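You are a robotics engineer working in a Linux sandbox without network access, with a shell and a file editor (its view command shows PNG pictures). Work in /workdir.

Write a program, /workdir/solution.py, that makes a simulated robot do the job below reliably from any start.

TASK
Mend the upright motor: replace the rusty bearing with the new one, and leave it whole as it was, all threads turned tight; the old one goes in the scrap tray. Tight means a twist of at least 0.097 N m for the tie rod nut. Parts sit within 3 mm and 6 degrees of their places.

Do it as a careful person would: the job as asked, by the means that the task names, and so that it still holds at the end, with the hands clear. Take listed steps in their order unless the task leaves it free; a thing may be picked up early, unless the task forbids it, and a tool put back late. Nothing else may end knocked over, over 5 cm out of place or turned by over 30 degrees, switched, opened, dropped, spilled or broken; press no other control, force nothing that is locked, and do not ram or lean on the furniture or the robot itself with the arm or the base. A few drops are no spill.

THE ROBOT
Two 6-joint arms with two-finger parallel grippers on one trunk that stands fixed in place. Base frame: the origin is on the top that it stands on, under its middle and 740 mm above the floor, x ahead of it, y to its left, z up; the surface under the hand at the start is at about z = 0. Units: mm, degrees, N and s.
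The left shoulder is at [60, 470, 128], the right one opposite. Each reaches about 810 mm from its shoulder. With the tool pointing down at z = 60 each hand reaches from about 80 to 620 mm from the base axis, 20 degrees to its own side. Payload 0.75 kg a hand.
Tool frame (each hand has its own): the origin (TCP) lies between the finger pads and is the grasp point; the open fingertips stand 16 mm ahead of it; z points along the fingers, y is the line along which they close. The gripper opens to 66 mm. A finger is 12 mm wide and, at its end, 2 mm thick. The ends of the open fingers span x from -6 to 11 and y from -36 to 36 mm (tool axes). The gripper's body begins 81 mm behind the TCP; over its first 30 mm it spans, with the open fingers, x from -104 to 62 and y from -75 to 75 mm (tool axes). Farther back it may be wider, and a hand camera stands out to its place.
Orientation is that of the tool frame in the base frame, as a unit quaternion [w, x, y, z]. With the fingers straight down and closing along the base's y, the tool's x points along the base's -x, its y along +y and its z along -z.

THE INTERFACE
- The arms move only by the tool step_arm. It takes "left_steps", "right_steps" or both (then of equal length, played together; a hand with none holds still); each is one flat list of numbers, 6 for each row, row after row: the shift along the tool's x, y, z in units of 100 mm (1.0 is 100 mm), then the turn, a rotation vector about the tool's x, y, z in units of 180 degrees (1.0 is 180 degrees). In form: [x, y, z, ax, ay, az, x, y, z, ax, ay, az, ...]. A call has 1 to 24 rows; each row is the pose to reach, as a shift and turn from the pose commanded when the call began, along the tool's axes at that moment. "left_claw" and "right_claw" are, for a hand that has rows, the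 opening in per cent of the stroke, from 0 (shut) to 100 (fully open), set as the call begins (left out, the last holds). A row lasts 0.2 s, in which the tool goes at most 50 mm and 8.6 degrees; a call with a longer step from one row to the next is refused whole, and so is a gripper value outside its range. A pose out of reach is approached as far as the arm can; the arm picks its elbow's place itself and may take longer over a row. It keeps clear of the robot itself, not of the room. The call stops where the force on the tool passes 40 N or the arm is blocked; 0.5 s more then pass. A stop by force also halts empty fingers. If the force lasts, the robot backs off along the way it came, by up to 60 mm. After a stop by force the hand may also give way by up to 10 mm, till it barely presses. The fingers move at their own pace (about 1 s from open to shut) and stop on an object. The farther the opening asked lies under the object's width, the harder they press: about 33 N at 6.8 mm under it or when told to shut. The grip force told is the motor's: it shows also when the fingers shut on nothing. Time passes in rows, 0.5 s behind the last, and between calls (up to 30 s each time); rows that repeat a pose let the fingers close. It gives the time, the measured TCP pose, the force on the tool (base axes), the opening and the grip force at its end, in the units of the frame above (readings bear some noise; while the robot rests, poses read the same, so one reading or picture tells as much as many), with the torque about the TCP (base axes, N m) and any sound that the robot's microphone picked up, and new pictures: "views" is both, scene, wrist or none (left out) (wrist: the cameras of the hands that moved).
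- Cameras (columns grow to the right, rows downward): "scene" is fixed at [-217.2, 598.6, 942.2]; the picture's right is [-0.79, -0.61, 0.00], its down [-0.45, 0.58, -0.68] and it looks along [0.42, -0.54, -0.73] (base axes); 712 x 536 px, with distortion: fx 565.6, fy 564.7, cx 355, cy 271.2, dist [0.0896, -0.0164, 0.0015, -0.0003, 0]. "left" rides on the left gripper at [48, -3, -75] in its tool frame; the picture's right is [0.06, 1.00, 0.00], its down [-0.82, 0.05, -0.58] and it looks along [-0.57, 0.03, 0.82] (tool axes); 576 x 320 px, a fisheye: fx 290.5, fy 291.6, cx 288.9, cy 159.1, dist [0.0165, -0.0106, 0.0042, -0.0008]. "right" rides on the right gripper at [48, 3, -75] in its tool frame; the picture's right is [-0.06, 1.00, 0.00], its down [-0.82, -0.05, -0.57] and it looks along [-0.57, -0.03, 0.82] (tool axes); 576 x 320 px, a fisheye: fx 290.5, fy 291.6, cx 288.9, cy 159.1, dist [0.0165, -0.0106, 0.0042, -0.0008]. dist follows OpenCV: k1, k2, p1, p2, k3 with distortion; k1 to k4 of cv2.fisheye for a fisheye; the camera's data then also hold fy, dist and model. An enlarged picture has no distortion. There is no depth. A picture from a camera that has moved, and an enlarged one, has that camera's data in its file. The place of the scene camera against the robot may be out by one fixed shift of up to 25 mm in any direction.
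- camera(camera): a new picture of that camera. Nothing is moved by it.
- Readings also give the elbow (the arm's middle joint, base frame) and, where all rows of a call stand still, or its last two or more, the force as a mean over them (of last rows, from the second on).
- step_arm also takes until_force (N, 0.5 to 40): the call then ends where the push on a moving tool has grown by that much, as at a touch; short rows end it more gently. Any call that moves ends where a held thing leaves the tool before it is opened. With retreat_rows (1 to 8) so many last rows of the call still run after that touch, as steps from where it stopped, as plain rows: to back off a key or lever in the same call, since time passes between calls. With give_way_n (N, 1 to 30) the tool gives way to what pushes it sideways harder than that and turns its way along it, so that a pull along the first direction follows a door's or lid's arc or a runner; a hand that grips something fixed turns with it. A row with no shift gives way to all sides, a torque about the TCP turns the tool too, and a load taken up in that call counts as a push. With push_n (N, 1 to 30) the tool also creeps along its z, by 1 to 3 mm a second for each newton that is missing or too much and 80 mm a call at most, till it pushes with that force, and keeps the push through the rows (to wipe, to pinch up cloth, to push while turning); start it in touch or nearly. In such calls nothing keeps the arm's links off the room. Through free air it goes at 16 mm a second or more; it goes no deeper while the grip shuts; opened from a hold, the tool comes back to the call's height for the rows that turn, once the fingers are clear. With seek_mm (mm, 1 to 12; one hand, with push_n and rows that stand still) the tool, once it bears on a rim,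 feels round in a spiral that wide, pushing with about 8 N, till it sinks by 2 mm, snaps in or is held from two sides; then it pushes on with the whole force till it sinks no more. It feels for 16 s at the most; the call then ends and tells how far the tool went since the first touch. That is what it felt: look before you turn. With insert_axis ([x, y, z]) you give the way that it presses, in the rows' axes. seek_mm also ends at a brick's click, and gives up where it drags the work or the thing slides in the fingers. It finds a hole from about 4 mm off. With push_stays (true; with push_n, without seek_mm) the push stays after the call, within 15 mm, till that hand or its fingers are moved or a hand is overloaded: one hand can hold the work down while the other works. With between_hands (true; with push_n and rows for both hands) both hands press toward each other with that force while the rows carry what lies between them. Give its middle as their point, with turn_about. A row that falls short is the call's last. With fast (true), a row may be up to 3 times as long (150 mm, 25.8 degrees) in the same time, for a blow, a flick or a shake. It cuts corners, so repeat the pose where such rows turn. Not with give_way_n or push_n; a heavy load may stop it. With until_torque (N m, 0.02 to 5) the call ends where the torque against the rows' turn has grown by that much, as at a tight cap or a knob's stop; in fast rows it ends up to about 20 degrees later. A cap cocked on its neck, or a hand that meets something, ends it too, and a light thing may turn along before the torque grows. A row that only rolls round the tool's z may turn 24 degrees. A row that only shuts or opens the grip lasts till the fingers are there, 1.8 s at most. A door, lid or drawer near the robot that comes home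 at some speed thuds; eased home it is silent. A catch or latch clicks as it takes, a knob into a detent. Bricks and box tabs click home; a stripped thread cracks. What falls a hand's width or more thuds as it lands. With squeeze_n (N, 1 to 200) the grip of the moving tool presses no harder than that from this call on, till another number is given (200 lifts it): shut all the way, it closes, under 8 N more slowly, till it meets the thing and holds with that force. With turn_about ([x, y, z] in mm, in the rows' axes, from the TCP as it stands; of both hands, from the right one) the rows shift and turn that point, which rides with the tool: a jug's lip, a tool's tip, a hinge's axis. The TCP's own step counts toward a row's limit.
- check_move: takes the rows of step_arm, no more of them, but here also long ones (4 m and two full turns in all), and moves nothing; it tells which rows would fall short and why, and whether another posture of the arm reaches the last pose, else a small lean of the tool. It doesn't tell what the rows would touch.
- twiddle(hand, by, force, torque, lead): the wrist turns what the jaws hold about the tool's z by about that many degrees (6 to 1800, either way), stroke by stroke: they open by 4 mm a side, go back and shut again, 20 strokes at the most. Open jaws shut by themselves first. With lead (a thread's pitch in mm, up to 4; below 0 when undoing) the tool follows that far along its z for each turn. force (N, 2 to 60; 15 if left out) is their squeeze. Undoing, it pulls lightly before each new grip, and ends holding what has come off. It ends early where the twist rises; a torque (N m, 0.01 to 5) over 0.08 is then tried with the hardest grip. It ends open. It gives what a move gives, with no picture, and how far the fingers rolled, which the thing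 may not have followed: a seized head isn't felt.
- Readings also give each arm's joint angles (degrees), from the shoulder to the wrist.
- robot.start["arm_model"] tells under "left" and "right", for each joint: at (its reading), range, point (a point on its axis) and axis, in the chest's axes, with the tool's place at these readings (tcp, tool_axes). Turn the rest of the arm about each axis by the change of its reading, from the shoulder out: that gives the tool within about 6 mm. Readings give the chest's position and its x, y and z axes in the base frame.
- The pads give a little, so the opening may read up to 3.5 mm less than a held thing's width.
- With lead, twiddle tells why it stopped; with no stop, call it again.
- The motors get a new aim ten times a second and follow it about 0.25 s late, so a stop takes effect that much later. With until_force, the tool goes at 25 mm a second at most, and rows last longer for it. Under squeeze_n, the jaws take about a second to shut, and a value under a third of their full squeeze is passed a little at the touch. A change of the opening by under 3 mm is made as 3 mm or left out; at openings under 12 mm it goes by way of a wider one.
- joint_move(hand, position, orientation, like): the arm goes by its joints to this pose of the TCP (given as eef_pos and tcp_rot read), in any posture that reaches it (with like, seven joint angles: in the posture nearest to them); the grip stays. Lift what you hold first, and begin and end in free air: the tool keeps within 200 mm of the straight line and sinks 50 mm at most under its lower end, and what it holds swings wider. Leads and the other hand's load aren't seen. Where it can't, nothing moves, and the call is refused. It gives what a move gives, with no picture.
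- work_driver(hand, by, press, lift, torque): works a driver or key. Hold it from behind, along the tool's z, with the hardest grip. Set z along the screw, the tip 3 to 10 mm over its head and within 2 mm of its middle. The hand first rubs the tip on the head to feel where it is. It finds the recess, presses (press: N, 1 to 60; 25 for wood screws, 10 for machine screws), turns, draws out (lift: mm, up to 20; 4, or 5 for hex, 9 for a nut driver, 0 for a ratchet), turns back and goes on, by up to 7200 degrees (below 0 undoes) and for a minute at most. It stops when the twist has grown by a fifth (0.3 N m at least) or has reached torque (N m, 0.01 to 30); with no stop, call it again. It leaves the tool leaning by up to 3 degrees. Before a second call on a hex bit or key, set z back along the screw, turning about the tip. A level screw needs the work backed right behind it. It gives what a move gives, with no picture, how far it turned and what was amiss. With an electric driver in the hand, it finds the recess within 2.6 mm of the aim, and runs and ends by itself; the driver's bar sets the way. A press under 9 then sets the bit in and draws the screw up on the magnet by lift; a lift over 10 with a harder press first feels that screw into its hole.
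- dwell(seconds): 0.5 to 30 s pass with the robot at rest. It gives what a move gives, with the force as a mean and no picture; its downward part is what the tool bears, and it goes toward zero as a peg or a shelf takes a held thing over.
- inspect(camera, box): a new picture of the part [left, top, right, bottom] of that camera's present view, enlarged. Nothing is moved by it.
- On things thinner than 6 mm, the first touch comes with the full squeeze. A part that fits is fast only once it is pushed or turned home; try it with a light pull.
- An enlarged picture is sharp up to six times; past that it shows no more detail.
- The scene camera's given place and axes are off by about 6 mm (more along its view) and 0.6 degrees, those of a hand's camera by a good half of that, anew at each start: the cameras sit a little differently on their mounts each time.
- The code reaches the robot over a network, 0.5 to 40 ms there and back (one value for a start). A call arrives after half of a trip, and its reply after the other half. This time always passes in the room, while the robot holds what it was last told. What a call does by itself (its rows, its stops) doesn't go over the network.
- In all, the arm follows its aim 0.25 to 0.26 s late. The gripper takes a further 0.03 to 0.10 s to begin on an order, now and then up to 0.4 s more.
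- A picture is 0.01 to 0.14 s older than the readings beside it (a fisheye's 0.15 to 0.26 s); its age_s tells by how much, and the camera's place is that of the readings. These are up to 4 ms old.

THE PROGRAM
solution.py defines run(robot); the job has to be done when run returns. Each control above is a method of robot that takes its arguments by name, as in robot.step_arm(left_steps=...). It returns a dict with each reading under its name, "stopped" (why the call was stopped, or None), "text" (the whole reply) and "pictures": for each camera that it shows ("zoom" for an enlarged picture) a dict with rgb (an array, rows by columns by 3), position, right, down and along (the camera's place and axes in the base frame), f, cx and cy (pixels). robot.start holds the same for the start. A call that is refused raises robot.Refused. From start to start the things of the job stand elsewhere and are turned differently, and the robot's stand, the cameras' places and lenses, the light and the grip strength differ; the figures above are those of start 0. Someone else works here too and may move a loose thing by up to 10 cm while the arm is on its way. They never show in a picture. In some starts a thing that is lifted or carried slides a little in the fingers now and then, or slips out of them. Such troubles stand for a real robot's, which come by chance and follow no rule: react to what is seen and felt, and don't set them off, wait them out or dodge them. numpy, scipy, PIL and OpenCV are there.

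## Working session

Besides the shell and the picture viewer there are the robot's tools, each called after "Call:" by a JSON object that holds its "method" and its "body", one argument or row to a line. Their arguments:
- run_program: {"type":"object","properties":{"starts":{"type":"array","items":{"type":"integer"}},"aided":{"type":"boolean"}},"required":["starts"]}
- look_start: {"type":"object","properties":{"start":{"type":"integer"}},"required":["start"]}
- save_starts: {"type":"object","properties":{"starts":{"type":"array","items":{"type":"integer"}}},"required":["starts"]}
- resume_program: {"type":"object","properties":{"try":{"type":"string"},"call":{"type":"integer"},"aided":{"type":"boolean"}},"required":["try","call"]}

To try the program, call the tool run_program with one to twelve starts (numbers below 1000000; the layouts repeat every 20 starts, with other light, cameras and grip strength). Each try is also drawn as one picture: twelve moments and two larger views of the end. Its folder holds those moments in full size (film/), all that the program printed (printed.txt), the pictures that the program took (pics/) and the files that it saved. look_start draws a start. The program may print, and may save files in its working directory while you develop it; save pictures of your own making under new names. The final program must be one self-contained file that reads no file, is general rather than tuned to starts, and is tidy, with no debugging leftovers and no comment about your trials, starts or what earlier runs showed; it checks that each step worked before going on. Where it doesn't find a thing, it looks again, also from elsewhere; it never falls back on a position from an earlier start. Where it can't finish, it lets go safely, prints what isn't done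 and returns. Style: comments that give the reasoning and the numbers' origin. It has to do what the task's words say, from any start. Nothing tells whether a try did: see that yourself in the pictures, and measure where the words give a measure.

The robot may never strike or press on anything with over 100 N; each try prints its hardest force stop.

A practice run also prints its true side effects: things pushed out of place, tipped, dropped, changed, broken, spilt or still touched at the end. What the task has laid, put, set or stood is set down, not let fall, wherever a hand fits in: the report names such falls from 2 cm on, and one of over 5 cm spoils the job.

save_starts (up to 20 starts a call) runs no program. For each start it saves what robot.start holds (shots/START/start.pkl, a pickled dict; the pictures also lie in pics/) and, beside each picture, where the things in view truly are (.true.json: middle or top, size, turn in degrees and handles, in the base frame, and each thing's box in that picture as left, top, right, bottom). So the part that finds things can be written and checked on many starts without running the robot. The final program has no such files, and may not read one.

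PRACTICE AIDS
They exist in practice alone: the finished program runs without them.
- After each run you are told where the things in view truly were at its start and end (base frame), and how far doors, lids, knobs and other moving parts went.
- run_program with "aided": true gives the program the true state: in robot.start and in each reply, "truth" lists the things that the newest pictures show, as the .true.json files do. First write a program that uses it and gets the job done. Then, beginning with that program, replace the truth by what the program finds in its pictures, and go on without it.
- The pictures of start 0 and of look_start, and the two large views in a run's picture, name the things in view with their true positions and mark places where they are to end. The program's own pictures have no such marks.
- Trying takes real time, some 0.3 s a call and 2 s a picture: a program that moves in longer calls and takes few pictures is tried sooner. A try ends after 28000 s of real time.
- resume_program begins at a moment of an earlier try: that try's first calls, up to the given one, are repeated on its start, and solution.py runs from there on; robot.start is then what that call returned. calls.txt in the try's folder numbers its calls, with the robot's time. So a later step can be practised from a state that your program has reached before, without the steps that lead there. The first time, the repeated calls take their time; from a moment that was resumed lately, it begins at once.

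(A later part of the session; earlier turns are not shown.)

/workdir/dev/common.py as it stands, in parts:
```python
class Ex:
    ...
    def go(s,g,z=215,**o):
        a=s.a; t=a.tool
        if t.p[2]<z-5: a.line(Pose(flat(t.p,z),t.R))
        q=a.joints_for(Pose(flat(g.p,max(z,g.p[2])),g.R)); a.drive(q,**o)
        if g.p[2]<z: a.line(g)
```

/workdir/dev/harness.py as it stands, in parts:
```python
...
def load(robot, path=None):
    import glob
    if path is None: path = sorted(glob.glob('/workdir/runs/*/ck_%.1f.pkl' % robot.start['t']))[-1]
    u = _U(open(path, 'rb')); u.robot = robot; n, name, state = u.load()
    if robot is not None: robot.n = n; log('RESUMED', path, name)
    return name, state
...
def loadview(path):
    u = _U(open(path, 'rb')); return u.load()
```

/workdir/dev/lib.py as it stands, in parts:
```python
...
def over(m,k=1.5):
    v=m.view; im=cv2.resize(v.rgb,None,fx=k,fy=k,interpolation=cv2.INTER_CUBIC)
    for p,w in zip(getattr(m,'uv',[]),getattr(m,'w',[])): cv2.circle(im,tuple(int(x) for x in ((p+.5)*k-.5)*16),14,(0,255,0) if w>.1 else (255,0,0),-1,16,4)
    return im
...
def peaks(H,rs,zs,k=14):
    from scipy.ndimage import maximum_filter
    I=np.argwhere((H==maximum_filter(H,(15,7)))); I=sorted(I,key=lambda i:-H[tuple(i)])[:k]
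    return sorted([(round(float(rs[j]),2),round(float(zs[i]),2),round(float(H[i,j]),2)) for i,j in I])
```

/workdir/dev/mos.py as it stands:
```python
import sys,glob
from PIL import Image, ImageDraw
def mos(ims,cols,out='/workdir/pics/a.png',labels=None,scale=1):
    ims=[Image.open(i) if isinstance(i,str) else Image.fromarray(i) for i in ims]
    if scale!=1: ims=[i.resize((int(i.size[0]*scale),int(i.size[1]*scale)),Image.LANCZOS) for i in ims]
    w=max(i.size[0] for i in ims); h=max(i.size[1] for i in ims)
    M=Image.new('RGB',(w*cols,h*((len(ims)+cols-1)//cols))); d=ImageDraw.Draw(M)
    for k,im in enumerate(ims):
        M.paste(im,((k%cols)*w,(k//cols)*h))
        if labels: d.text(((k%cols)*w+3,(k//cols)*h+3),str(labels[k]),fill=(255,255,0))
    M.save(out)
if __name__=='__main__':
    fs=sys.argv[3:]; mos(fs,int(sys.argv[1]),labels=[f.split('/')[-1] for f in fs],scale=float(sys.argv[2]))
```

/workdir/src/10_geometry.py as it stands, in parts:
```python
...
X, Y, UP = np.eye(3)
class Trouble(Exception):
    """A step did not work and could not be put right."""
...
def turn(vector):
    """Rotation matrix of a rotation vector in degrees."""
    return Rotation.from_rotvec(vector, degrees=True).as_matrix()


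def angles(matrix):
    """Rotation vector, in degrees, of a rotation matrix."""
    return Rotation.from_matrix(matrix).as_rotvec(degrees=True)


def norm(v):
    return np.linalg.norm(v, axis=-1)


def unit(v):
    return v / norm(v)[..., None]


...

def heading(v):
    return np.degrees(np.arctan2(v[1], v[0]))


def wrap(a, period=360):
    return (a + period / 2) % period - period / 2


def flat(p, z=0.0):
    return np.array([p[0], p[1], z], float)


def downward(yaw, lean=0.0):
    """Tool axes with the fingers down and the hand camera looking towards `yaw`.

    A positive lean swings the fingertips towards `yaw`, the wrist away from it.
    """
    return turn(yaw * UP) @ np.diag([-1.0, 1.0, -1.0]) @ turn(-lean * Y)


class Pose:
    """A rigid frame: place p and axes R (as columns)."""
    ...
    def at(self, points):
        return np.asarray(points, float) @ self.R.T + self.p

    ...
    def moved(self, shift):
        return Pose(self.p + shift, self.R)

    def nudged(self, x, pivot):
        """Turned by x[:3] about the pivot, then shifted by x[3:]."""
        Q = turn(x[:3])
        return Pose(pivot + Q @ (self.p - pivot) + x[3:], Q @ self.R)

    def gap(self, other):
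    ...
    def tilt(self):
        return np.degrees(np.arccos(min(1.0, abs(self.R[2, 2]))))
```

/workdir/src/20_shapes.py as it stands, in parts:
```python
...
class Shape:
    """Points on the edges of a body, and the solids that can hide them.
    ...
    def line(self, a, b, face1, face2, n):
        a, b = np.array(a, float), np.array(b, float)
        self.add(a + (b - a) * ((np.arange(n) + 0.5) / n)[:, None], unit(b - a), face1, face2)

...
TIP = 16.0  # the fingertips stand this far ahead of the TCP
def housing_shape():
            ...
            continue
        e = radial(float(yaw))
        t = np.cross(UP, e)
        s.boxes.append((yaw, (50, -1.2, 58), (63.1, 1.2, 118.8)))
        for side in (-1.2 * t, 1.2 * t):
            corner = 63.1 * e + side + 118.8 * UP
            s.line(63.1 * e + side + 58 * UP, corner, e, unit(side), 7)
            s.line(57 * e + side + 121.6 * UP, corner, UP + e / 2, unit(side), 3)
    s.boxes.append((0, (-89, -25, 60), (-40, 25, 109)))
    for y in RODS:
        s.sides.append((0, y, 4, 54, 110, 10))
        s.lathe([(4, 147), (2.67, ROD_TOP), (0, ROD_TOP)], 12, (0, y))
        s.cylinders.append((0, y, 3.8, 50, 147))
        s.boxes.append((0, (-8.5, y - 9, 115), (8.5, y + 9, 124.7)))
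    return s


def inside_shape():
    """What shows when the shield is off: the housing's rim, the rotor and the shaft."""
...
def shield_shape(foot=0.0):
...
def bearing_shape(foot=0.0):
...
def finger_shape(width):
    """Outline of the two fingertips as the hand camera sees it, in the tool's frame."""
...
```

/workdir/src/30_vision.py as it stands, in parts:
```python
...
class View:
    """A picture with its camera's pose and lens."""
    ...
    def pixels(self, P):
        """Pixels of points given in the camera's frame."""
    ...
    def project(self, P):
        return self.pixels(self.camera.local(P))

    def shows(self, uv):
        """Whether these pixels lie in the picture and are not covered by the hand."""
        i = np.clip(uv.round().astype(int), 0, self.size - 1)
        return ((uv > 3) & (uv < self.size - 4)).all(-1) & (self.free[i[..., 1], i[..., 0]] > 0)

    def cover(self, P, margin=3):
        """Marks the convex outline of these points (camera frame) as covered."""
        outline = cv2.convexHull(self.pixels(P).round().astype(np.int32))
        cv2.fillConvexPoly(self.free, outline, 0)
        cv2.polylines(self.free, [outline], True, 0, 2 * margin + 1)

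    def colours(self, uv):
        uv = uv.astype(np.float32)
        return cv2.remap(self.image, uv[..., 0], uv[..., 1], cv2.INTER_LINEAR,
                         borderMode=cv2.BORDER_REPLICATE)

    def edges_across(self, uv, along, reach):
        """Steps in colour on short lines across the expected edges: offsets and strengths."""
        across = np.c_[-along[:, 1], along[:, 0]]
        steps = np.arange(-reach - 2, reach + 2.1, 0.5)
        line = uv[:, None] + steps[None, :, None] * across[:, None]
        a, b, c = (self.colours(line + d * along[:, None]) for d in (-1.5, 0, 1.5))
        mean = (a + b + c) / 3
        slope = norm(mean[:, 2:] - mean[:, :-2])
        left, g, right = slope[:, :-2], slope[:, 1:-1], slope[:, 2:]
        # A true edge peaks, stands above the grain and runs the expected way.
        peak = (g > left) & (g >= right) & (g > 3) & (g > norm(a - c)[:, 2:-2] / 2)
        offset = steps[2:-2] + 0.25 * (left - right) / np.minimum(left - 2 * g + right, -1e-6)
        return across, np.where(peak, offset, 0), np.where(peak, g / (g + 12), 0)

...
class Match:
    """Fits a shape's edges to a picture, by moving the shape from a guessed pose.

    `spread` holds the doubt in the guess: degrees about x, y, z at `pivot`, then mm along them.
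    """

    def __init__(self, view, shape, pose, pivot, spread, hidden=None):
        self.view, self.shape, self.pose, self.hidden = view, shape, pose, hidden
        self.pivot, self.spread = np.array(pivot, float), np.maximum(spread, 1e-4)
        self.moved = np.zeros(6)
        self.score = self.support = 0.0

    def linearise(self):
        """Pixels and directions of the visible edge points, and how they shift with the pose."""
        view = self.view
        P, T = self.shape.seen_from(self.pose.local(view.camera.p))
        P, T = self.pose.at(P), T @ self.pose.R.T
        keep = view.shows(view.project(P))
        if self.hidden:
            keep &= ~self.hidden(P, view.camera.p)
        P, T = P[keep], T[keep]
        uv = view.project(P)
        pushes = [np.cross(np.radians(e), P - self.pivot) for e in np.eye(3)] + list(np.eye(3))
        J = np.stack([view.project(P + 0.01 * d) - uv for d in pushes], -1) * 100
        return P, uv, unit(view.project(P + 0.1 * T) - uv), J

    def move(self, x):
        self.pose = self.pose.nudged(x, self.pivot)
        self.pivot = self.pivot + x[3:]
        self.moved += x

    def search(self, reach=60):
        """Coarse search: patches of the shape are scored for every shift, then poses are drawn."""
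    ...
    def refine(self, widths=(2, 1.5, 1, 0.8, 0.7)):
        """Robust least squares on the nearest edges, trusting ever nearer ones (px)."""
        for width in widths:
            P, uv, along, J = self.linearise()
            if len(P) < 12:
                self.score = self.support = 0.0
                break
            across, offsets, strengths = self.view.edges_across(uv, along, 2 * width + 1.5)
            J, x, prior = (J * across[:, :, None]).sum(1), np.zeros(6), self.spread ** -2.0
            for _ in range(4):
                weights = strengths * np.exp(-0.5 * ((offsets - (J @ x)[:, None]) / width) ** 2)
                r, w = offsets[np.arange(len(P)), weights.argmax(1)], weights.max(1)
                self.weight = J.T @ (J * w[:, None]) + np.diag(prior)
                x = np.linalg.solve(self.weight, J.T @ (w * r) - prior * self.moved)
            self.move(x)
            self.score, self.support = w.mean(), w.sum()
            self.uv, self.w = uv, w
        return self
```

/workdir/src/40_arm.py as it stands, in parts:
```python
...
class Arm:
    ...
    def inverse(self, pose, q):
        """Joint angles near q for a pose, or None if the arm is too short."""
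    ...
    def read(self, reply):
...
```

```bash
cd /workdir; python3 - <<'E'
import pickle
d=pickle.load(open('dev/d1.pkl','rb')); 
d=d if isinstance(d,dict) else d[0]
print({k:round(float(v),1) for k,v in d.items() if k[0]=='b'})
E
python3 - <<'E'
exec(open('/workdir/dev/lib.py').read())
M=Pose((200,100,0)); ims=[]
def box():
    s=Shape()
    for x,n in((-91,-X),(-88,X)):
        s.line((x,-25,112),(x,25,112),n,UP,16)
    for w in(-1,1):
        s.line((-86,w*25,110),(-60,w*25,110),w*Y,UP,10)
        s.line((-91,w*27,60),(-91,w*27,110),-X,w*Y,10)
    return s
for f,S in (('013_start0/09_hub',Shape(housing_shape(),shield_shape(125))),('014_start0/07_open',Shape(housing_shape(),inside_shape(),bearing_shape(135))),('015_start0/07_bare',Shape(housing_shape(),inside_shape())),('015_start0/11_bare',Shape(housing_shape(),inside_shape())),('015_start0/15_bare',Shape(housing_shape(),inside_shape())),('015_start0/17_bare',Shape(housing_shape(),inside_shape()))):
    v,t,mo,w=loadview('runs/'+f+'.view'); t0=time.time()
    m=Match(v,Shape(S,box()),M,v.camera.p,[1]*3+[3]*3).search().refine(); print(f,m.score,m.support,m.moved,time.time()-t0); ims.append(over(m,1.1))
mos(ims,3)
E
```

```text
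{'bx': -89.2, 'bw': 24.7, 'b0': 61.0, 'b1': 107.0, 'bt': 4.2}
013_start0/09_hub 0.5409041017601025 276.4019959994124 [ 0.01  0.05  0.01  0.14 -0.08  0.03] 0.2997736930847168
014_start0/07_open 0.5573766794895434 487.7045945533505 [-0.05 -0.02  0.02  0.14  0.55  0.26] 0.33963823318481445
015_start0/07_bare 0.6272624412101081 823.5955853088719 [ 0.15 -0.18  0.15 -0.15 -0.77 -0.6 ] 0.32335686683654785
015_start0/11_bare 0.6289172988397475 716.9657206773121 [-0.07 -0.37  0.15 -1.5  -0.34 -0.09] 0.3046534061431885
015_start0/15_bare 0.621194125899512 654.1174145721861 [-0.17 -0.09  0.05 -0.46 -0.05 -0.29] 0.3074226379394531
015_start0/17_bare 0.6090433298230894 664.4662728369906 [ 0.14 -0.13  0.03  0.14 -1.04  0.02] 0.2904951572418213
```

View /workdir/pics/a.png

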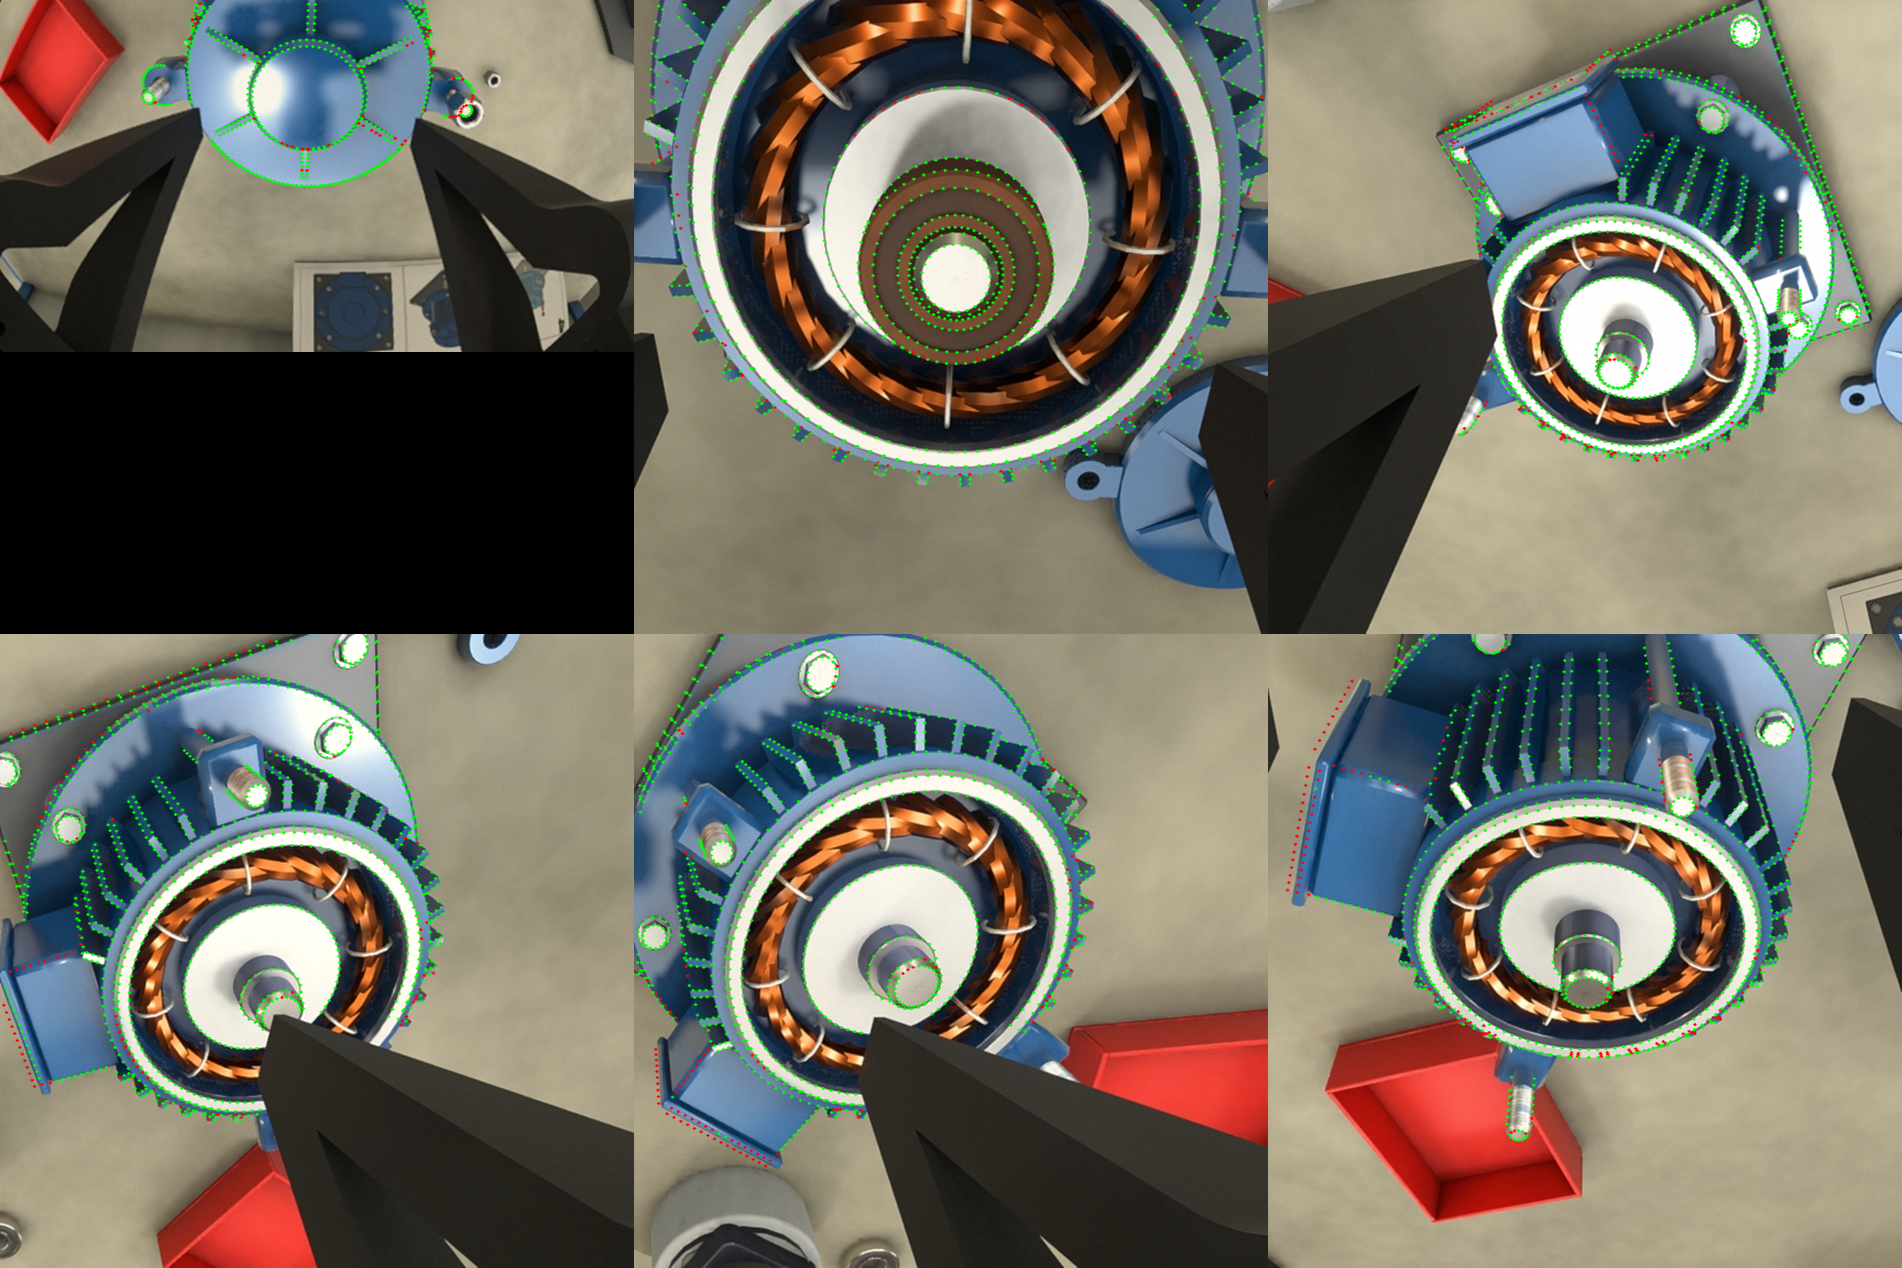

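```bash
cd /workdir; python3 - <<'E'
exec(open('/workdir/dev/lib.py').read())
import glob
M=Pose((200,100,0)); S=Shape(housing_shape(),inside_shape()); V=[]
for n in (7,9,11,13,15,17):
    v,t,mo,w=loadview('runs/015_start0/%02d_bare.view'%n)
    m=Match(v,S,M,v.camera.p,[1]*3+[3]*3).search().refine(); v.camera=m.pose.inverse()@v.camera; V.append(v)
def sc(a,b):
    P=np.linspace(a,b,20); tot=0
    for v in V:
        if not hasattr(v,'g'): v.g=[cv2.Sobel(v.image,cv2.CV_32F,*k,scale=.25) for k in((1,0),(0,1))]
        u=v.project(P).astype(np.float32); t=unit(u[-1]-u[0]); g=norm(cv2.remap(v.g[0],u[None,:,0],u[None,:,1],1)*-t[1]+cv2.remap(v.g[1],u[None,:,0],u[None,:,1],1)*t[0])[0]
        tot+=(g/(g+25)*v.shows(u)).mean()
    return tot/len(V)
xs=np.arange(-95,-78,.2); zs=np.arange(98,116,.2)
print('lid top',peaks(np.array([[sc((x,-20,z),(x,20,z)) for x in xs] for z in zs]),xs,zs,5))
ys=np.arange(18,31,.2)
for s in(-1,1):
  print('body',peaks(np.array([[sc((-80,s*y,z),(-64,s*y,z)) for y in ys] for z in zs]),ys,zs,4))
  H=np.array([[sc((x,s*y,66),(x,s*y,102)) for y in ys] for x in xs]); print('lid side',peaks(H,ys,xs,4))
E
```

```text
lid top [(-89.2, 113.0, 0.71), (-88.6, 115.2, 0.69), (-85.4, 108.4, 0.72), (-85.2, 113.0, 0.72), (-83.2, 112.2, 0.76)]
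body [(23.0, 112.2, 0.67), (25.2, 109.6, 0.68), (27.0, 113.0, 0.18), (30.8, 112.2, 0.17)]
lid side [(19.2, -86.6, 0.42), (22.2, -90.0, 0.53), (25.8, -86.6, 0.41), (30.8, -86.4, 0.41)]
body [(19.0, 98.6, 0.52), (21.2, 104.8, 0.55), (23.0, 112.0, 0.56), (23.8, 113.2, 0.56)]
lid side [(23.4, -83.8, 0.5), (23.8, -86.2, 0.52), (25.8, -83.4, 0.57), (28.0, -85.4, 0.56)]
```

```bash
cd /workdir; python3 - <<'E'
import re
p='src/20_shapes.py'; s=open(p).read()
s=s.replace("""    s.boxes.append((0, (-89, -25, 60), (-40, 25, 109)))
""","""    s.boxes.append((0, (-88.7, -22.7, 62), (-40, 22.7, 111.5)))  # the terminal box
    for x, y, side in ((-89.2, -23.2, -1), (-85.2, 23.2, 1)):
        s.line((x, -22, 113), (x, 22, 113), side * X, UP, 16)
        s.line((-82, y, 112.1), (-60, y, 112.1), side * Y, UP, 10)
""")
open(p,'w').write(s)
p='src/30_vision.py'; s=open(p).read()
s=s.replace('''    def edges_across(self''','''    def plan(self, z, xs, ys):
        """The level z as if seen from straight above, on a grid; and where the picture shows it."""
        uv = self.project(np.stack(np.broadcast_arrays(xs[None], ys[:, None], z), -1))
        shown = self.shows(uv)
        uv = uv.astype(np.float32)
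        step = np.median(norm(np.diff(uv, axis=1))[shown[:, 1:]]) if shown[:, 1:].any() else 1.0
        image = cv2.GaussianBlur(self.image, (0, 0), 0.4 * step)  # or a coarse grid would alias
        image = cv2.remap(image, uv[..., 0], uv[..., 1], cv2.INTER_LINEAR)
        return image, cv2.erode(shown.astype(np.uint8), np.ones((3, 3))) > 0

    def rings(self, z, radii, xs, ys):
        """How well (0 to 1) edges at height z form rings of these radii round each grid point.

        Slopes are squared as complex numbers, so that bright on dark counts like dark on bright.
        """
        image, shown = self.plan(z, xs, ys)
        gx, gy = (cv2.Sobel(image, cv2.CV_32F, *k, scale=0.125) for k in ((1, 0), (0, 1)))
        slopes = ((gx + 1j * gy) ** 2).sum(2)
        slopes *= shown / (np.abs(slopes) + 8.0 ** 2)
        radii = np.array(radii) / (xs[1] - xs[0])
        span = np.arange(-int(radii.max()) - 2, int(radii.max()) + 3)
        spokes = span[None] + 1j * span[:, None]
        ring = np.exp(-(np.abs(spokes)[..., None] - radii) ** 2).sum(2)
        kernel = ring / ring.sum() * np.exp(2j * np.angle(spokes))
        return sum(cv2.filter2D(part(slopes).astype(np.float32), -1, part(kernel),
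                                borderType=cv2.BORDER_CONSTANT) for part in (np.real, np.imag))

    def edges_across(self''')
open(p,'w').write(s)
E
cat > /tmp/t.py <<'E'
exec(open('/workdir/dev/lib.py').read())
import json
def pk(S,xs,ys,n,size):
    I=np.argwhere((S==cv2.dilate(S,np.ones((size,size))))&(S>.03)); I=sorted(I,key=lambda i:-S[tuple(i)])[:n]
    return [(round(xs[j]),round(ys[i]),round(float(S[i,j]),2)) for i,j in I]
for i in range(20):
    s=pickle.load(open(f'shots/{i}/start.pkl','rb')); v=View(s['pictures']['scene'])
    T={t['name']:t.get('centre') for t in json.load(open(f'shots/{i}/pics/000_scene.true.json'))['things']}
    t0=time.time()
    xs,ys=np.arange(-60,520,3.),np.arange(-520,520,3.)
    S=(v.rings(135,[55],xs,ys)+v.rings(152,[22.5],xs,ys)+v.rings(48,[84],xs,ys))/3
    a=pk(S,xs,ys,2,21)
    xs,ys=np.arange(-60,520,1.5),np.arange(-520,520,1.5)
    S=v.rings(11,[8,10.4,14.8,17],xs,ys)
    print(i,T.get('ribbed end shield',[0,0])[:2],a,T.get('new bearing',[0,0])[:2],pk(S,xs,ys,3,21),'%.1f'%(time.time()-t0))
E
python3 /tmp/t.py
```

```text
0 [200.0, 100.0] [(192, 110, 0.58), (147, -49, 0.26)] [27.0, -95.0] [(120, 184, 0.51), (266, 182, 0.43), (194, -70, 0.33)] 0.1
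1 [200.0, -100.0] [(195, -112, 0.54), (123, -361, 0.25)] [52.0, -149.0] [(46, -162, 0.8), (123, -186, 0.44), (288, -376, 0.34)] 0.1
2 [200.0, 100.0] [(210, 74, 0.47), (57, 455, 0.23)] [82.0, 72.0] [(136, 146, 0.45), (346, -142, 0.39), (243, -82, 0.36)] 0.1
3 [150.0, 50.0] [(159, 20, 0.53), (111, -289, 0.26)] [132.0, -89.0] [(144, -118, 0.83), (88, -54, 0.36), (142, 68, 0.33)] 0.1
4 [150.0, 50.0] [(150, 44, 0.55), (54, -397, 0.3)] [3.0, -141.0] [(80, 114, 0.48), (82, 185, 0.4), (222, 113, 0.36)] 0.1
5 [200.0, 100.0] [(213, 122, 0.48), (78, -229, 0.26)] [293.0, -49.0] [(309, -28, 0.6), (138, 46, 0.39), (246, -218, 0.34)] 0.1
6 [200.0, 100.0] [(174, 116, 0.4), (417, 293, 0.29)] [221.0, -35.0] [(100, 186, 0.37), (482, 196, 0.31), (480, 71, 0.31)] 0.1
7 [200.0, 100.0] [(180, 74, 0.43), (129, -262, 0.25)] [133.0, -52.0] [(118, -78, 0.72), (166, 154, 0.35), (288, -272, 0.32)] 0.1
8 [200.0, 100.0] [(195, 77, 0.46), (396, -85, 0.25)] [69.0, -78.0] [(66, -98, 0.68), (123, 4, 0.33), (174, 167, 0.31)] 0.1
9 [200.0, 100.0] [(180, 110, 0.51), (84, 50, 0.23)] [15.0, -113.0] [(110, 184, 0.38), (180, -186, 0.32), (321, 18, 0.28)] 0.1
10 [200.0, 100.0] [(174, 110, 0.53), (141, -193, 0.28)] [215.0, -53.0] [(192, -40, 0.66), (105, 38, 0.4), (249, 41, 0.35)] 0.1
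11 [200.0, 0.0] [(213, -19, 0.52), (141, -250, 0.32)] [33.0, -255.0] [(46, -271, 0.7), (140, -91, 0.49), (186, 24, 0.38)] 0.1
12 [200.0, 50.0] [(204, 56, 0.5), (177, -181, 0.29)] [88.0, -122.0] [(88, -120, 0.74), (128, -19, 0.48), (178, 113, 0.38)] 0.1
13 [200.0, 50.0] [(162, 74, 0.47), (462, 389, 0.24)] [181.0, -298.0] [(138, -264, 0.44), (243, -169, 0.37), (93, 146, 0.35)] 0.1
14 [200.0, 100.0] [(210, 116, 0.6), (375, 431, 0.24)] [84.0, -43.0] [(96, -24, 0.7), (140, 190, 0.43), (285, 188, 0.37)] 0.1
15 [200.0, 100.0] [(186, 125, 0.54), (114, 32, 0.27)] [91.0, -134.0] [(117, 197, 0.4), (326, 52, 0.33), (477, 442, 0.31)] 0.1
16 [200.0, 100.0] [(207, 80, 0.47), (147, -274, 0.23)] [165.0, -87.0] [(172, -103, 0.69), (234, -146, 0.33), (309, 317, 0.32)] 0.1
17 [150.0, 100.0] [(147, 110, 0.58), (144, -196, 0.32)] [112.0, -71.0] [(110, -62, 0.82), (75, 35, 0.43), (100, 148, 0.4)] 0.1
18 [200.0, 100.0] [(222, 95, 0.5), (144, -58, 0.23)] [155.0, -3.0] [(150, 170, 0.53), (177, -7, 0.38), (166, -228, 0.37)] 0.1
19 [200.0, 100.0] [(180, 116, 0.47), (144, -214, 0.27)] [21.0, -180.0] [(3, -163, 0.82), (162, 182, 0.36), (279, -234, 0.35)] 0.1
```

```bash
cd /workdir; cp -r src /workdir/dev/src_old; python3 - <<'E'
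p='src/10_geometry.py'; s=open(p).read()
s=s.replace('''        """Turned by x[:3] about the pivot, then shifted by x[3:]."""
        Q = turn(x[:3])
        return Pose(pivot + Q @ (self.p - pivot) + x[3:], Q @ self.R)
''','''        """Turned by x[3:] about the pivot, then shifted by x[:3]."""
        Q = turn(x[3:])
        return Pose(pivot + Q @ (self.p - pivot) + x[:3], Q @ self.R)
''')
s=s.replace('''        return np.degrees(np.arccos(min(1.0, abs(self.R[2, 2]))))
''','''        return np.degrees(np.arccos(min(1.0, abs(self.R[2, 2]))))


def upright(p, yaw=0.0):
    return Pose(p, turn(yaw * UP))
''')
s=s.replace('''def heading(v):''','''def beyond(value, limit):
    return max(0.0, value - limit)


def heading(v):''')
open(p,'w').write(s)
p='src/30_vision.py'; s=open(p).read()
s=s.replace("degrees about x, y, z at `pivot`, then mm along them.","mm along x, y, z, then degrees about them at `pivot`.")
s=s.replace("""    def __init__(self, view, shape, pose, pivot, spread, hidden=None):
        self.view, self.shape, self.pose, self.hidden = view, shape, pose, hidden
""","""    def __init__(self, view, shape, pose, pivot, spread):
        self.view, self.shape, self.pose = view, shape, pose
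""")
s=s.replace("""        if self.hidden:
            keep &= ~self.hidden(P, view.camera.p)
""","")
s=s.replace("pushes = [np.cross(np.radians(e), P - self.pivot) for e in np.eye(3)] + list(np.eye(3))","pushes = [X, Y, UP] + [np.cross(np.radians(e), P - self.pivot) for e in (X, Y, UP)]")
s=s.replace("self.pivot = self.pivot + x[3:]","self.pivot = self.pivot + x[:3]")
s=s.replace("""                self.weight = J.T @ (J * w[:, None]) + np.diag(prior)
                x = np.linalg.solve(self.weight, J.T @ (w * r) - prior * self.moved)
""","""                x = np.linalg.solve(J.T @ (J * w[:, None]) + np.diag(prior),
                                    J.T @ (w * r) - prior * self.moved)
""")
s=s.replace("""            self.uv, self.w = uv, w
        return self
""","""        return self


class Eye:
    \"\"\"A camera that gives its whole picture, or a close-up of a place.\"\"\"

    def __init__(self, robot, name):
        self.robot, self.name = robot, name
        self.lens = View(robot.start["pictures"][name])
        self.camera = self.lens.camera

    def sees(self, point):
        return self.lens.shows(self.lens.pixels(self.camera.local(point)))

    def look(self, point=None, radius=None):
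        if point is None:
            picture = self.robot.camera(camera=self.name)["pictures"][self.name]
        else:
            lens, local = self.lens, self.camera.local(point)
            # Past six times an enlargement shows no more.
            half = np.clip(lens.f[0] * radius / norm(local), lens.size[0] / 12, lens.size[1] / 2)
            middle = np.clip(lens.pixels(local), half, lens.size - half)
            box = [int(v) for v in (*(middle - half), *(middle + half))]
            picture = self.robot.inspect(camera=self.name, box=box)["pictures"]["zoom"]
        view = View(picture)
        view.camera = self.camera
        return view
""")
open(p,'w').write(s)
E
cat > src/40_arm.py <<'E'


# ---------------------------------------------------------------- the arms

class Arm(Eye):
    """One arm: its kinematics, the errors of its readings, and moves that allow for friction."""

    JOINTS = [0, 1, 3, 4, 5, 6]  # the third of the seven readings is a fixed dummy
    # A joint sticks until its aim is this far off (degrees; measured by slow sweeps).
    STICK = np.array([0.3, 0.55, 0.5, 0.13, 0.13, 0.3])
    SWING = (-64.0, 76.7)  # check_move: beyond these the first joint would meet the robot's body
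    WRIST = -200.0 * UP  # where the three wrist axes meet, in the tool's frame
    REACH = 605.0  # from the shoulder to there
    # The controller ignores aims that change by under half a degree; a small roll and back
    # before them makes it take them.
    WAKE = np.array([0, 0, 0, 0, 0, 3.0])

    def __init__(self, robot, name):
        super().__init__(robot, name)
        start = robot.start
        model = start["arm_model"][name]
        chest = Pose(start["chest position"], np.array(start["chest axes"]).T)
        self.zero = np.array(model["at"])[self.JOINTS]
        self.limits = np.array(model["range"])[self.JOINTS] + np.outer([0, 3, 8, 3, 3, 3], [1, -1])
        self.limits[0] = np.array(self.SWING) + (0.8, -0.8)
        self.points = chest.at(np.array(model["point"])[self.JOINTS])
        self.axes = unit(np.array(model["axis"])[self.JOINTS] @ chest.R.T)
        tool_axes = Rotation.from_matrix(np.array(model["tool_axes"]).T).as_matrix()
        self.home = chest @ Pose(model["tcp"], tool_axes)
        self.shoulder = self.points[1]
        self.errors = np.zeros(9)  # offsets of the six joints, and of the arm's foot
        self.sightings = []  # joint angles, and the tool's true pose at them
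        self.trim = np.zeros(6)  # what the nearest sighting adds to the model
        self.mount = Pose()  # the camera in the tool's frame
        self.read(start)
        self.mount = self.reading.inverse() @ self.lens.camera
        self.aim = self.q.copy()  # the joint angles last commanded
        self.sag = np.zeros(6)  # where the joints would rest without friction, less their aim
        self.load, self.held = None, None  # the part in the hand, and its pose in the tool's frame
        self.calibrated = False

    # -- kinematics

    def chain(self, q):
        """Tool pose at these joint angles, with each joint's axis and a point on it."""
        link, axes, points = Pose(), [], []
        for axis, point, Q in zip(self.axes, self.points,
                                  turn(self.axes * (q - self.zero)[:, None])):
            axes.append(link.R @ axis)
            points.append(link.at(point))
            link = link @ Pose(point - Q @ point, Q)
        return link @ self.home, np.array(axes), np.array(points)

    def forward(self, q, point=(0, 0, 0)):
        """Tool pose, and how a point of it moves and turns per degree of each joint."""
        tool, axes, points = self.chain(q)
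        return tool, np.vstack([np.radians(np.cross(axes, tool.at(point) - points)).T, axes.T])

    def inverse(self, pose, q):
        """Joint angles near q for a pose, or None if there are none."""
        q = np.array(q, float)
        for _ in range(25):
            tool, J = self.forward(q)
            gap = tool.gap(pose)
            if np.abs(gap).max() < 2e-3:
                return q
            step = np.linalg.solve(J.T @ J + 1e-3 * np.eye(6), J.T @ gap)
            q += step * min(1, 25 / np.abs(step).max())
        return None

    def modelled(self, q, errors):
        return self.forward(q + errors[:6])[0].moved(errors[6:])

    def tool_at(self, q):
        """Where the tool truly is at these readings, as far as is known."""
        tool = self.modelled(q, self.errors)
        return tool.nudged(self.trim, tool.p)

    @property
    def tool(self):
        return self.tool_at(self.q)

    def joints_for(self, pose, near=None):
        """Readings at which the tool truly has this pose, or None if it can't get there."""
        pose = pose.nudged(-self.trim, pose.p).moved(-self.errors[6:])
        wrist, way = pose.at(self.WRIST) - self.shoulder, self.axes[0, 2]
        swing = way * heading(wrist)
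        if norm(wrist) > self.REACH or swing - self.errors[0] > self.SWING[1]:
            return None
        # Without a posture to stay near: elbow up, wrist bent down, rolled as the pose needs.
        roll = wrap(swing - way * heading(-pose.R[:, 0])) * -way
        q = self.inverse(pose, [swing, 10, 75, 0, 90, roll] if near is None else near)
        if q is None:
            return None
        q -= self.errors[:6]
        if near is None:
            q[5] = wrap(q[5])
        return q if ((q > self.limits[:, 0]) & (q < self.limits[:, 1])).all() else None

    # -- what the hand camera teaches about the readings

    def refit(self, foot=4.0):
        """Fits the errors to the sightings. The wrist's are some degrees, the others about one."""
        doubt = np.array([1, 0.7, 0.7, 2.5, 2.5, 3, foot, foot, 1.5])

        def misfit(errors):
            gaps = [self.modelled(q, errors).gap(seen) * [1, 1, 1, 3, 3, 3]
                    for q, seen in self.sightings]
            return np.r_[np.ravel(gaps) / 0.6, errors / doubt]

        self.errors = least_squares(misfit, self.errors, loss="soft_l1", max_nfev=12).x

    @staticmethod
    def apart(a, b):
        return norm((a - b) * [1, 1, 1, 0.5, 0.5, 0.05])

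    def recall(self, q):
        """Takes the trim from the sighting nearest to q; it fades over some 20 degrees."""
        if self.sightings:
            there, seen = min(self.sightings, key=lambda s: self.apart(s[0], q))
            fade = np.exp(-(self.apart(there, q) / 20) ** 2)
            self.trim = self.modelled(there, self.errors).gap(seen) * fade

    def sighted(self, tool):
        """Takes in the tool's true pose as seen just now; it replaces older ones from here."""
        self.sightings = [s for s in self.sightings if self.apart(s[0], self.q) > 2.5]
        self.sightings.append((self.q, tool))
        self.refit()
        self.recall(self.q)
        self.camera = tool @ self.mount

    def anchor(self):
        """Returns how far what was sighted stands from where it was thought, and allows for it."""
        self.refit(foot=60.0)
        shift = -flat(self.errors[6:])
        self.sightings = [(q, seen.moved(shift)) for q, seen in self.sightings]
        self.errors[6:8] = 0
        self.recall(self.q)
        self.camera = self.tool @ self.mount
        return shift

    # -- readings and raw moves

    def read(self, reply):
        side = self.name
        w, x, y, z = reply[side + "_tcp_rot"]
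        self.reading = Pose(reply[side + "_eef_pos"], Rotation.from_quat([x, y, z, w]).as_matrix())
        # Angles and pose are both rounded (0.1 degree, 0.1 mm); together they tell more.
        q = np.array(reply[side + "_joint angles"])[self.JOINTS]
        tool, J = self.forward(q)
        self.q = q + np.linalg.solve(J.T @ J + np.eye(6), J.T @ tool.gap(self.reading))
        self.camera = self.tool @ self.mount
        self.width = reply[side + "_width"]
        self.twist = np.array(reply[side + "_ft_torque"]) @ self.reading.R[:, 2]
        self.rested = False
        return reply

    def rest(self):
        """Waits till the arm is still: a picture is a quarter second older than its readings."""
        self.read(self.robot.dwell(seconds=0.5))
        self.rested = True

    def play(self, aims, claw=None, **options):
        """Sends joint aims as rows; `claw` is an opening in mm. Returns why it stopped, if so."""
        aims = np.array(aims)
        aims[:, 0] = aims[:, 0].clip(*self.SWING)
        if claw is not None:
            options[self.name + "_claw"] = float(np.clip(claw / 0.66, 0, 100))
        for chunk in np.array_split(aims, -(-len(aims) // 24)):
            start = self.forward(self.aim)[0].inverse()
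            steps = [start @ self.forward(q)[0] for q in chunk]
            options[self.name + "_steps"] = [float(v) for step in steps
                                             for v in (*step.p / 100, *angles(step.R) / 180)]
            stopped = self.read(self.robot.step_arm(**options))["stopped"]
            self.aim = chunk[-1]
            # After a stop, or rows that fell short, the command is about where the arm is.
            if stopped or np.abs(self.aim - self.q).max() > 6:
                self.aim, self.sag = self.q.copy(), np.zeros(6)
                return stopped or "short of its aim"
        return None

    def ramp(self, start, end, mm=35.0):
        """Aims that lead evenly from one set of angles to another, within a row's limits."""
        rates = np.array([self.forward(q)[1] @ (end - start) for q in np.linspace(start, end, 3)])
        n = int(max(norm(rates[:, :3]).max() / mm, norm(rates[:, 3:]).max() / 7.5)) + 1
        return list(np.linspace(start, end, n + 1)[1:])

    def drive(self, path, mm=35.0, **options):
        """Takes the joints along a path, aiming each past its end by as much as it sticks."""
        end, before = path[-1], ([self.q] + list(path))[-2]
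        way = np.clip((end - before) / 0.1, -1, 1)
        aims = [self.aim]
        for via in [*path[:-1], end + way * self.STICK]:
            aims += self.ramp(aims[-1], via - self.sag, mm)
        if len(aims) == 2:
            aims.insert(1, aims[1] - np.sign(end[5]) * self.WAKE)
        return self.play(aims[1:], **options)

    def learn_sag(self, q):
        """In free air, how far the joints have missed q tells how they sag."""
        self.sag += 0.5 * np.clip(self.q - q, -1, 1)

    def line(self, goal, **options):
        """Moves the tool on a straight line through free air."""
        start, path = self.tool, [self.q]
        gap = start.gap(goal)
        n = int(max(norm(gap[:3]) / 30, norm(gap[3:]) / 20)) + 1
        for k in np.arange(1, n + 1) / n:
            path.append(self.joints_for(start.nudged(k * gap, start.p), path[-1]))
            if path[-1] is None:
                raise Trouble(f"the {self.name} arm can't reach {goal.p.round()}")
        stopped = self.drive(path[1:], **options)
        if not stopped:
            self.learn_sag(path[-1])
        return stopped

    def shift(self, by, mm=3.0, **options):
        """Shifts the aim, so that the fine setting and each joint's lead over friction stay."""
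        start, aims = self.forward(self.aim)[0], [self.aim]
        n = int(norm(by) / mm) + 1
        for k in np.arange(1, n + 1) / n:
            aims.append(self.inverse(start.moved(k * np.array(by)), aims[-1]))
            if aims[-1] is None:
                raise Trouble(f"the {self.name} arm is at the end of its reach")
        return self.play(aims[1:], **options)

    def roll(self, by):
        """Turns the last joint alone, which leaves the tool's axis where it is."""
        steps = np.linspace(0, by, int(abs(by) / 20) + 2)[1:]
        return self.play(self.aim + np.outer(steps, np.eye(6)[5]))

    def claw(self, opening):
        self.play([self.aim], claw=opening)

    def relax(self):
        """Aims each joint at where it is, so that nothing springs when the fingers let go."""
        self.play([self.q - self.sag] * 2)

    def settle(self, goal, point=TIP * UP, mm=0.5, height=1.2):
        """Brings a point of the tool to where the goal pose has it, in spite of friction.

        The big joints land a millimetre or two off, anew each time. So they only set the height;
        the wrist, which sticks least, is tried again and again until the point is in place.
        """
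        lever = Pose(point)
        for _ in range(20):
            gap = (self.tool @ lever).gap(goal @ lever)
            if abs(gap[2]) > height or norm(gap[:2]) > 6 or norm(gap[3:5]) > 2:
                self.line(goal)
            elif norm(gap[:2]) > mm or abs(gap[5]) > 2 * mm:
                J = self.forward(self.q + self.errors[:6], point)[1][[0, 1, 5], 3:]
                step = np.linalg.solve(J.T @ J + 0.02 * np.eye(3), J.T @ gap[[0, 1, 5]])
                aim = self.aim + np.r_[0, 0, 0, 0.6 * step]
                self.play([aim - np.sign(aim[5]) * self.WAKE, aim])
            else:
                return True
        return False

    # -- the hand camera

    def look(self, point=None, radius=None):
        """A picture from the hand, placed where the hand truly is, with the fingers masked."""
        if not self.rested:
            self.rest()
        view = super().look(point, radius)
        finger = np.array([(-1.6, 0, TIP), (8.5, 0, TIP), (8.5, 1.6, TIP), (-23, 6, -45),
                           (20, 29, -45), (20, 75, -30), (-23, 75, -45)]) + self.width / 2 * Y
        for side in (-1, 1):
            view.cover(self.mount.local(finger * [1, side, 1]))
        return view

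    def calibrate(self):
        """Finds how the camera sits on the hand, from the outline of the open fingertips."""
        view = self.look(self.tool.p, 40)
        view.camera, view.free[:] = self.mount, 1
        match = Match(view, finger_shape(self.width), Pose(), self.mount.p, [3.5] * 3 + [0.35] * 3)
        if match.search(70).refine((4, 2, 1.5, 1, 0.8, 0.7)).score > 0.5:
            self.mount = match.pose.inverse() @ self.mount
            self.calibrated, self.rested = True, False
E
python3 - <<'E'
exec(open('/workdir/dev/lib.py').read())
class R: pass
r=R(); r.start=pickle.load(open('shots/0/start.pkl','rb'))
for side in('left','right'):
    a=Arm(r,side); print(a.q,a.tool.yaw,a.mount.p)
    for yaw in(-60,0,60):
        t0=time.time(); print(side,yaw,a.joints_for(Pose((250,0,150),downward(yaw))),'%.1f ms'%((time.time()-t0)*1e3))
    print(norm(a.points[2]-a.points[1]),norm(a.points[4]-a.points[2]),a.home.local(a.points[4]))
E
```

```text
[ 59.69  11.13  61.22   0.07 109.    59.36] 179.7036391291932 [ 48.58  -3.09 -74.8 ]
left -60 [67.98 31.39 59.28  0.01 89.38  7.93] 0.9 ms
left 0 [67.98 31.36 59.32  0.04 89.34 67.93] 0.8 ms
left 60 [ 67.98  31.35  59.35   0.04  89.28 127.94] 0.7 ms
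305.87294747983185 300.06594275258897 [  -0.08   -0.04 -199.75]
[ 60.74  22.67  43.7    0.08 114.83  60.28] -179.56632214502628 [ 47.43   2.33 -74.58]
right -60 [ 67.97  31.34  59.38   0.04  89.27 127.92] 1.1 ms
right 0 [67.97 31.35 59.34  0.04 89.32 67.92] 1.2 ms
right 60 [67.98 31.36 59.33  0.01 89.36  7.93] 0.7 ms
305.8307701981604 300.02573222975394 [  -0.08   -0.07 -199.74]
```

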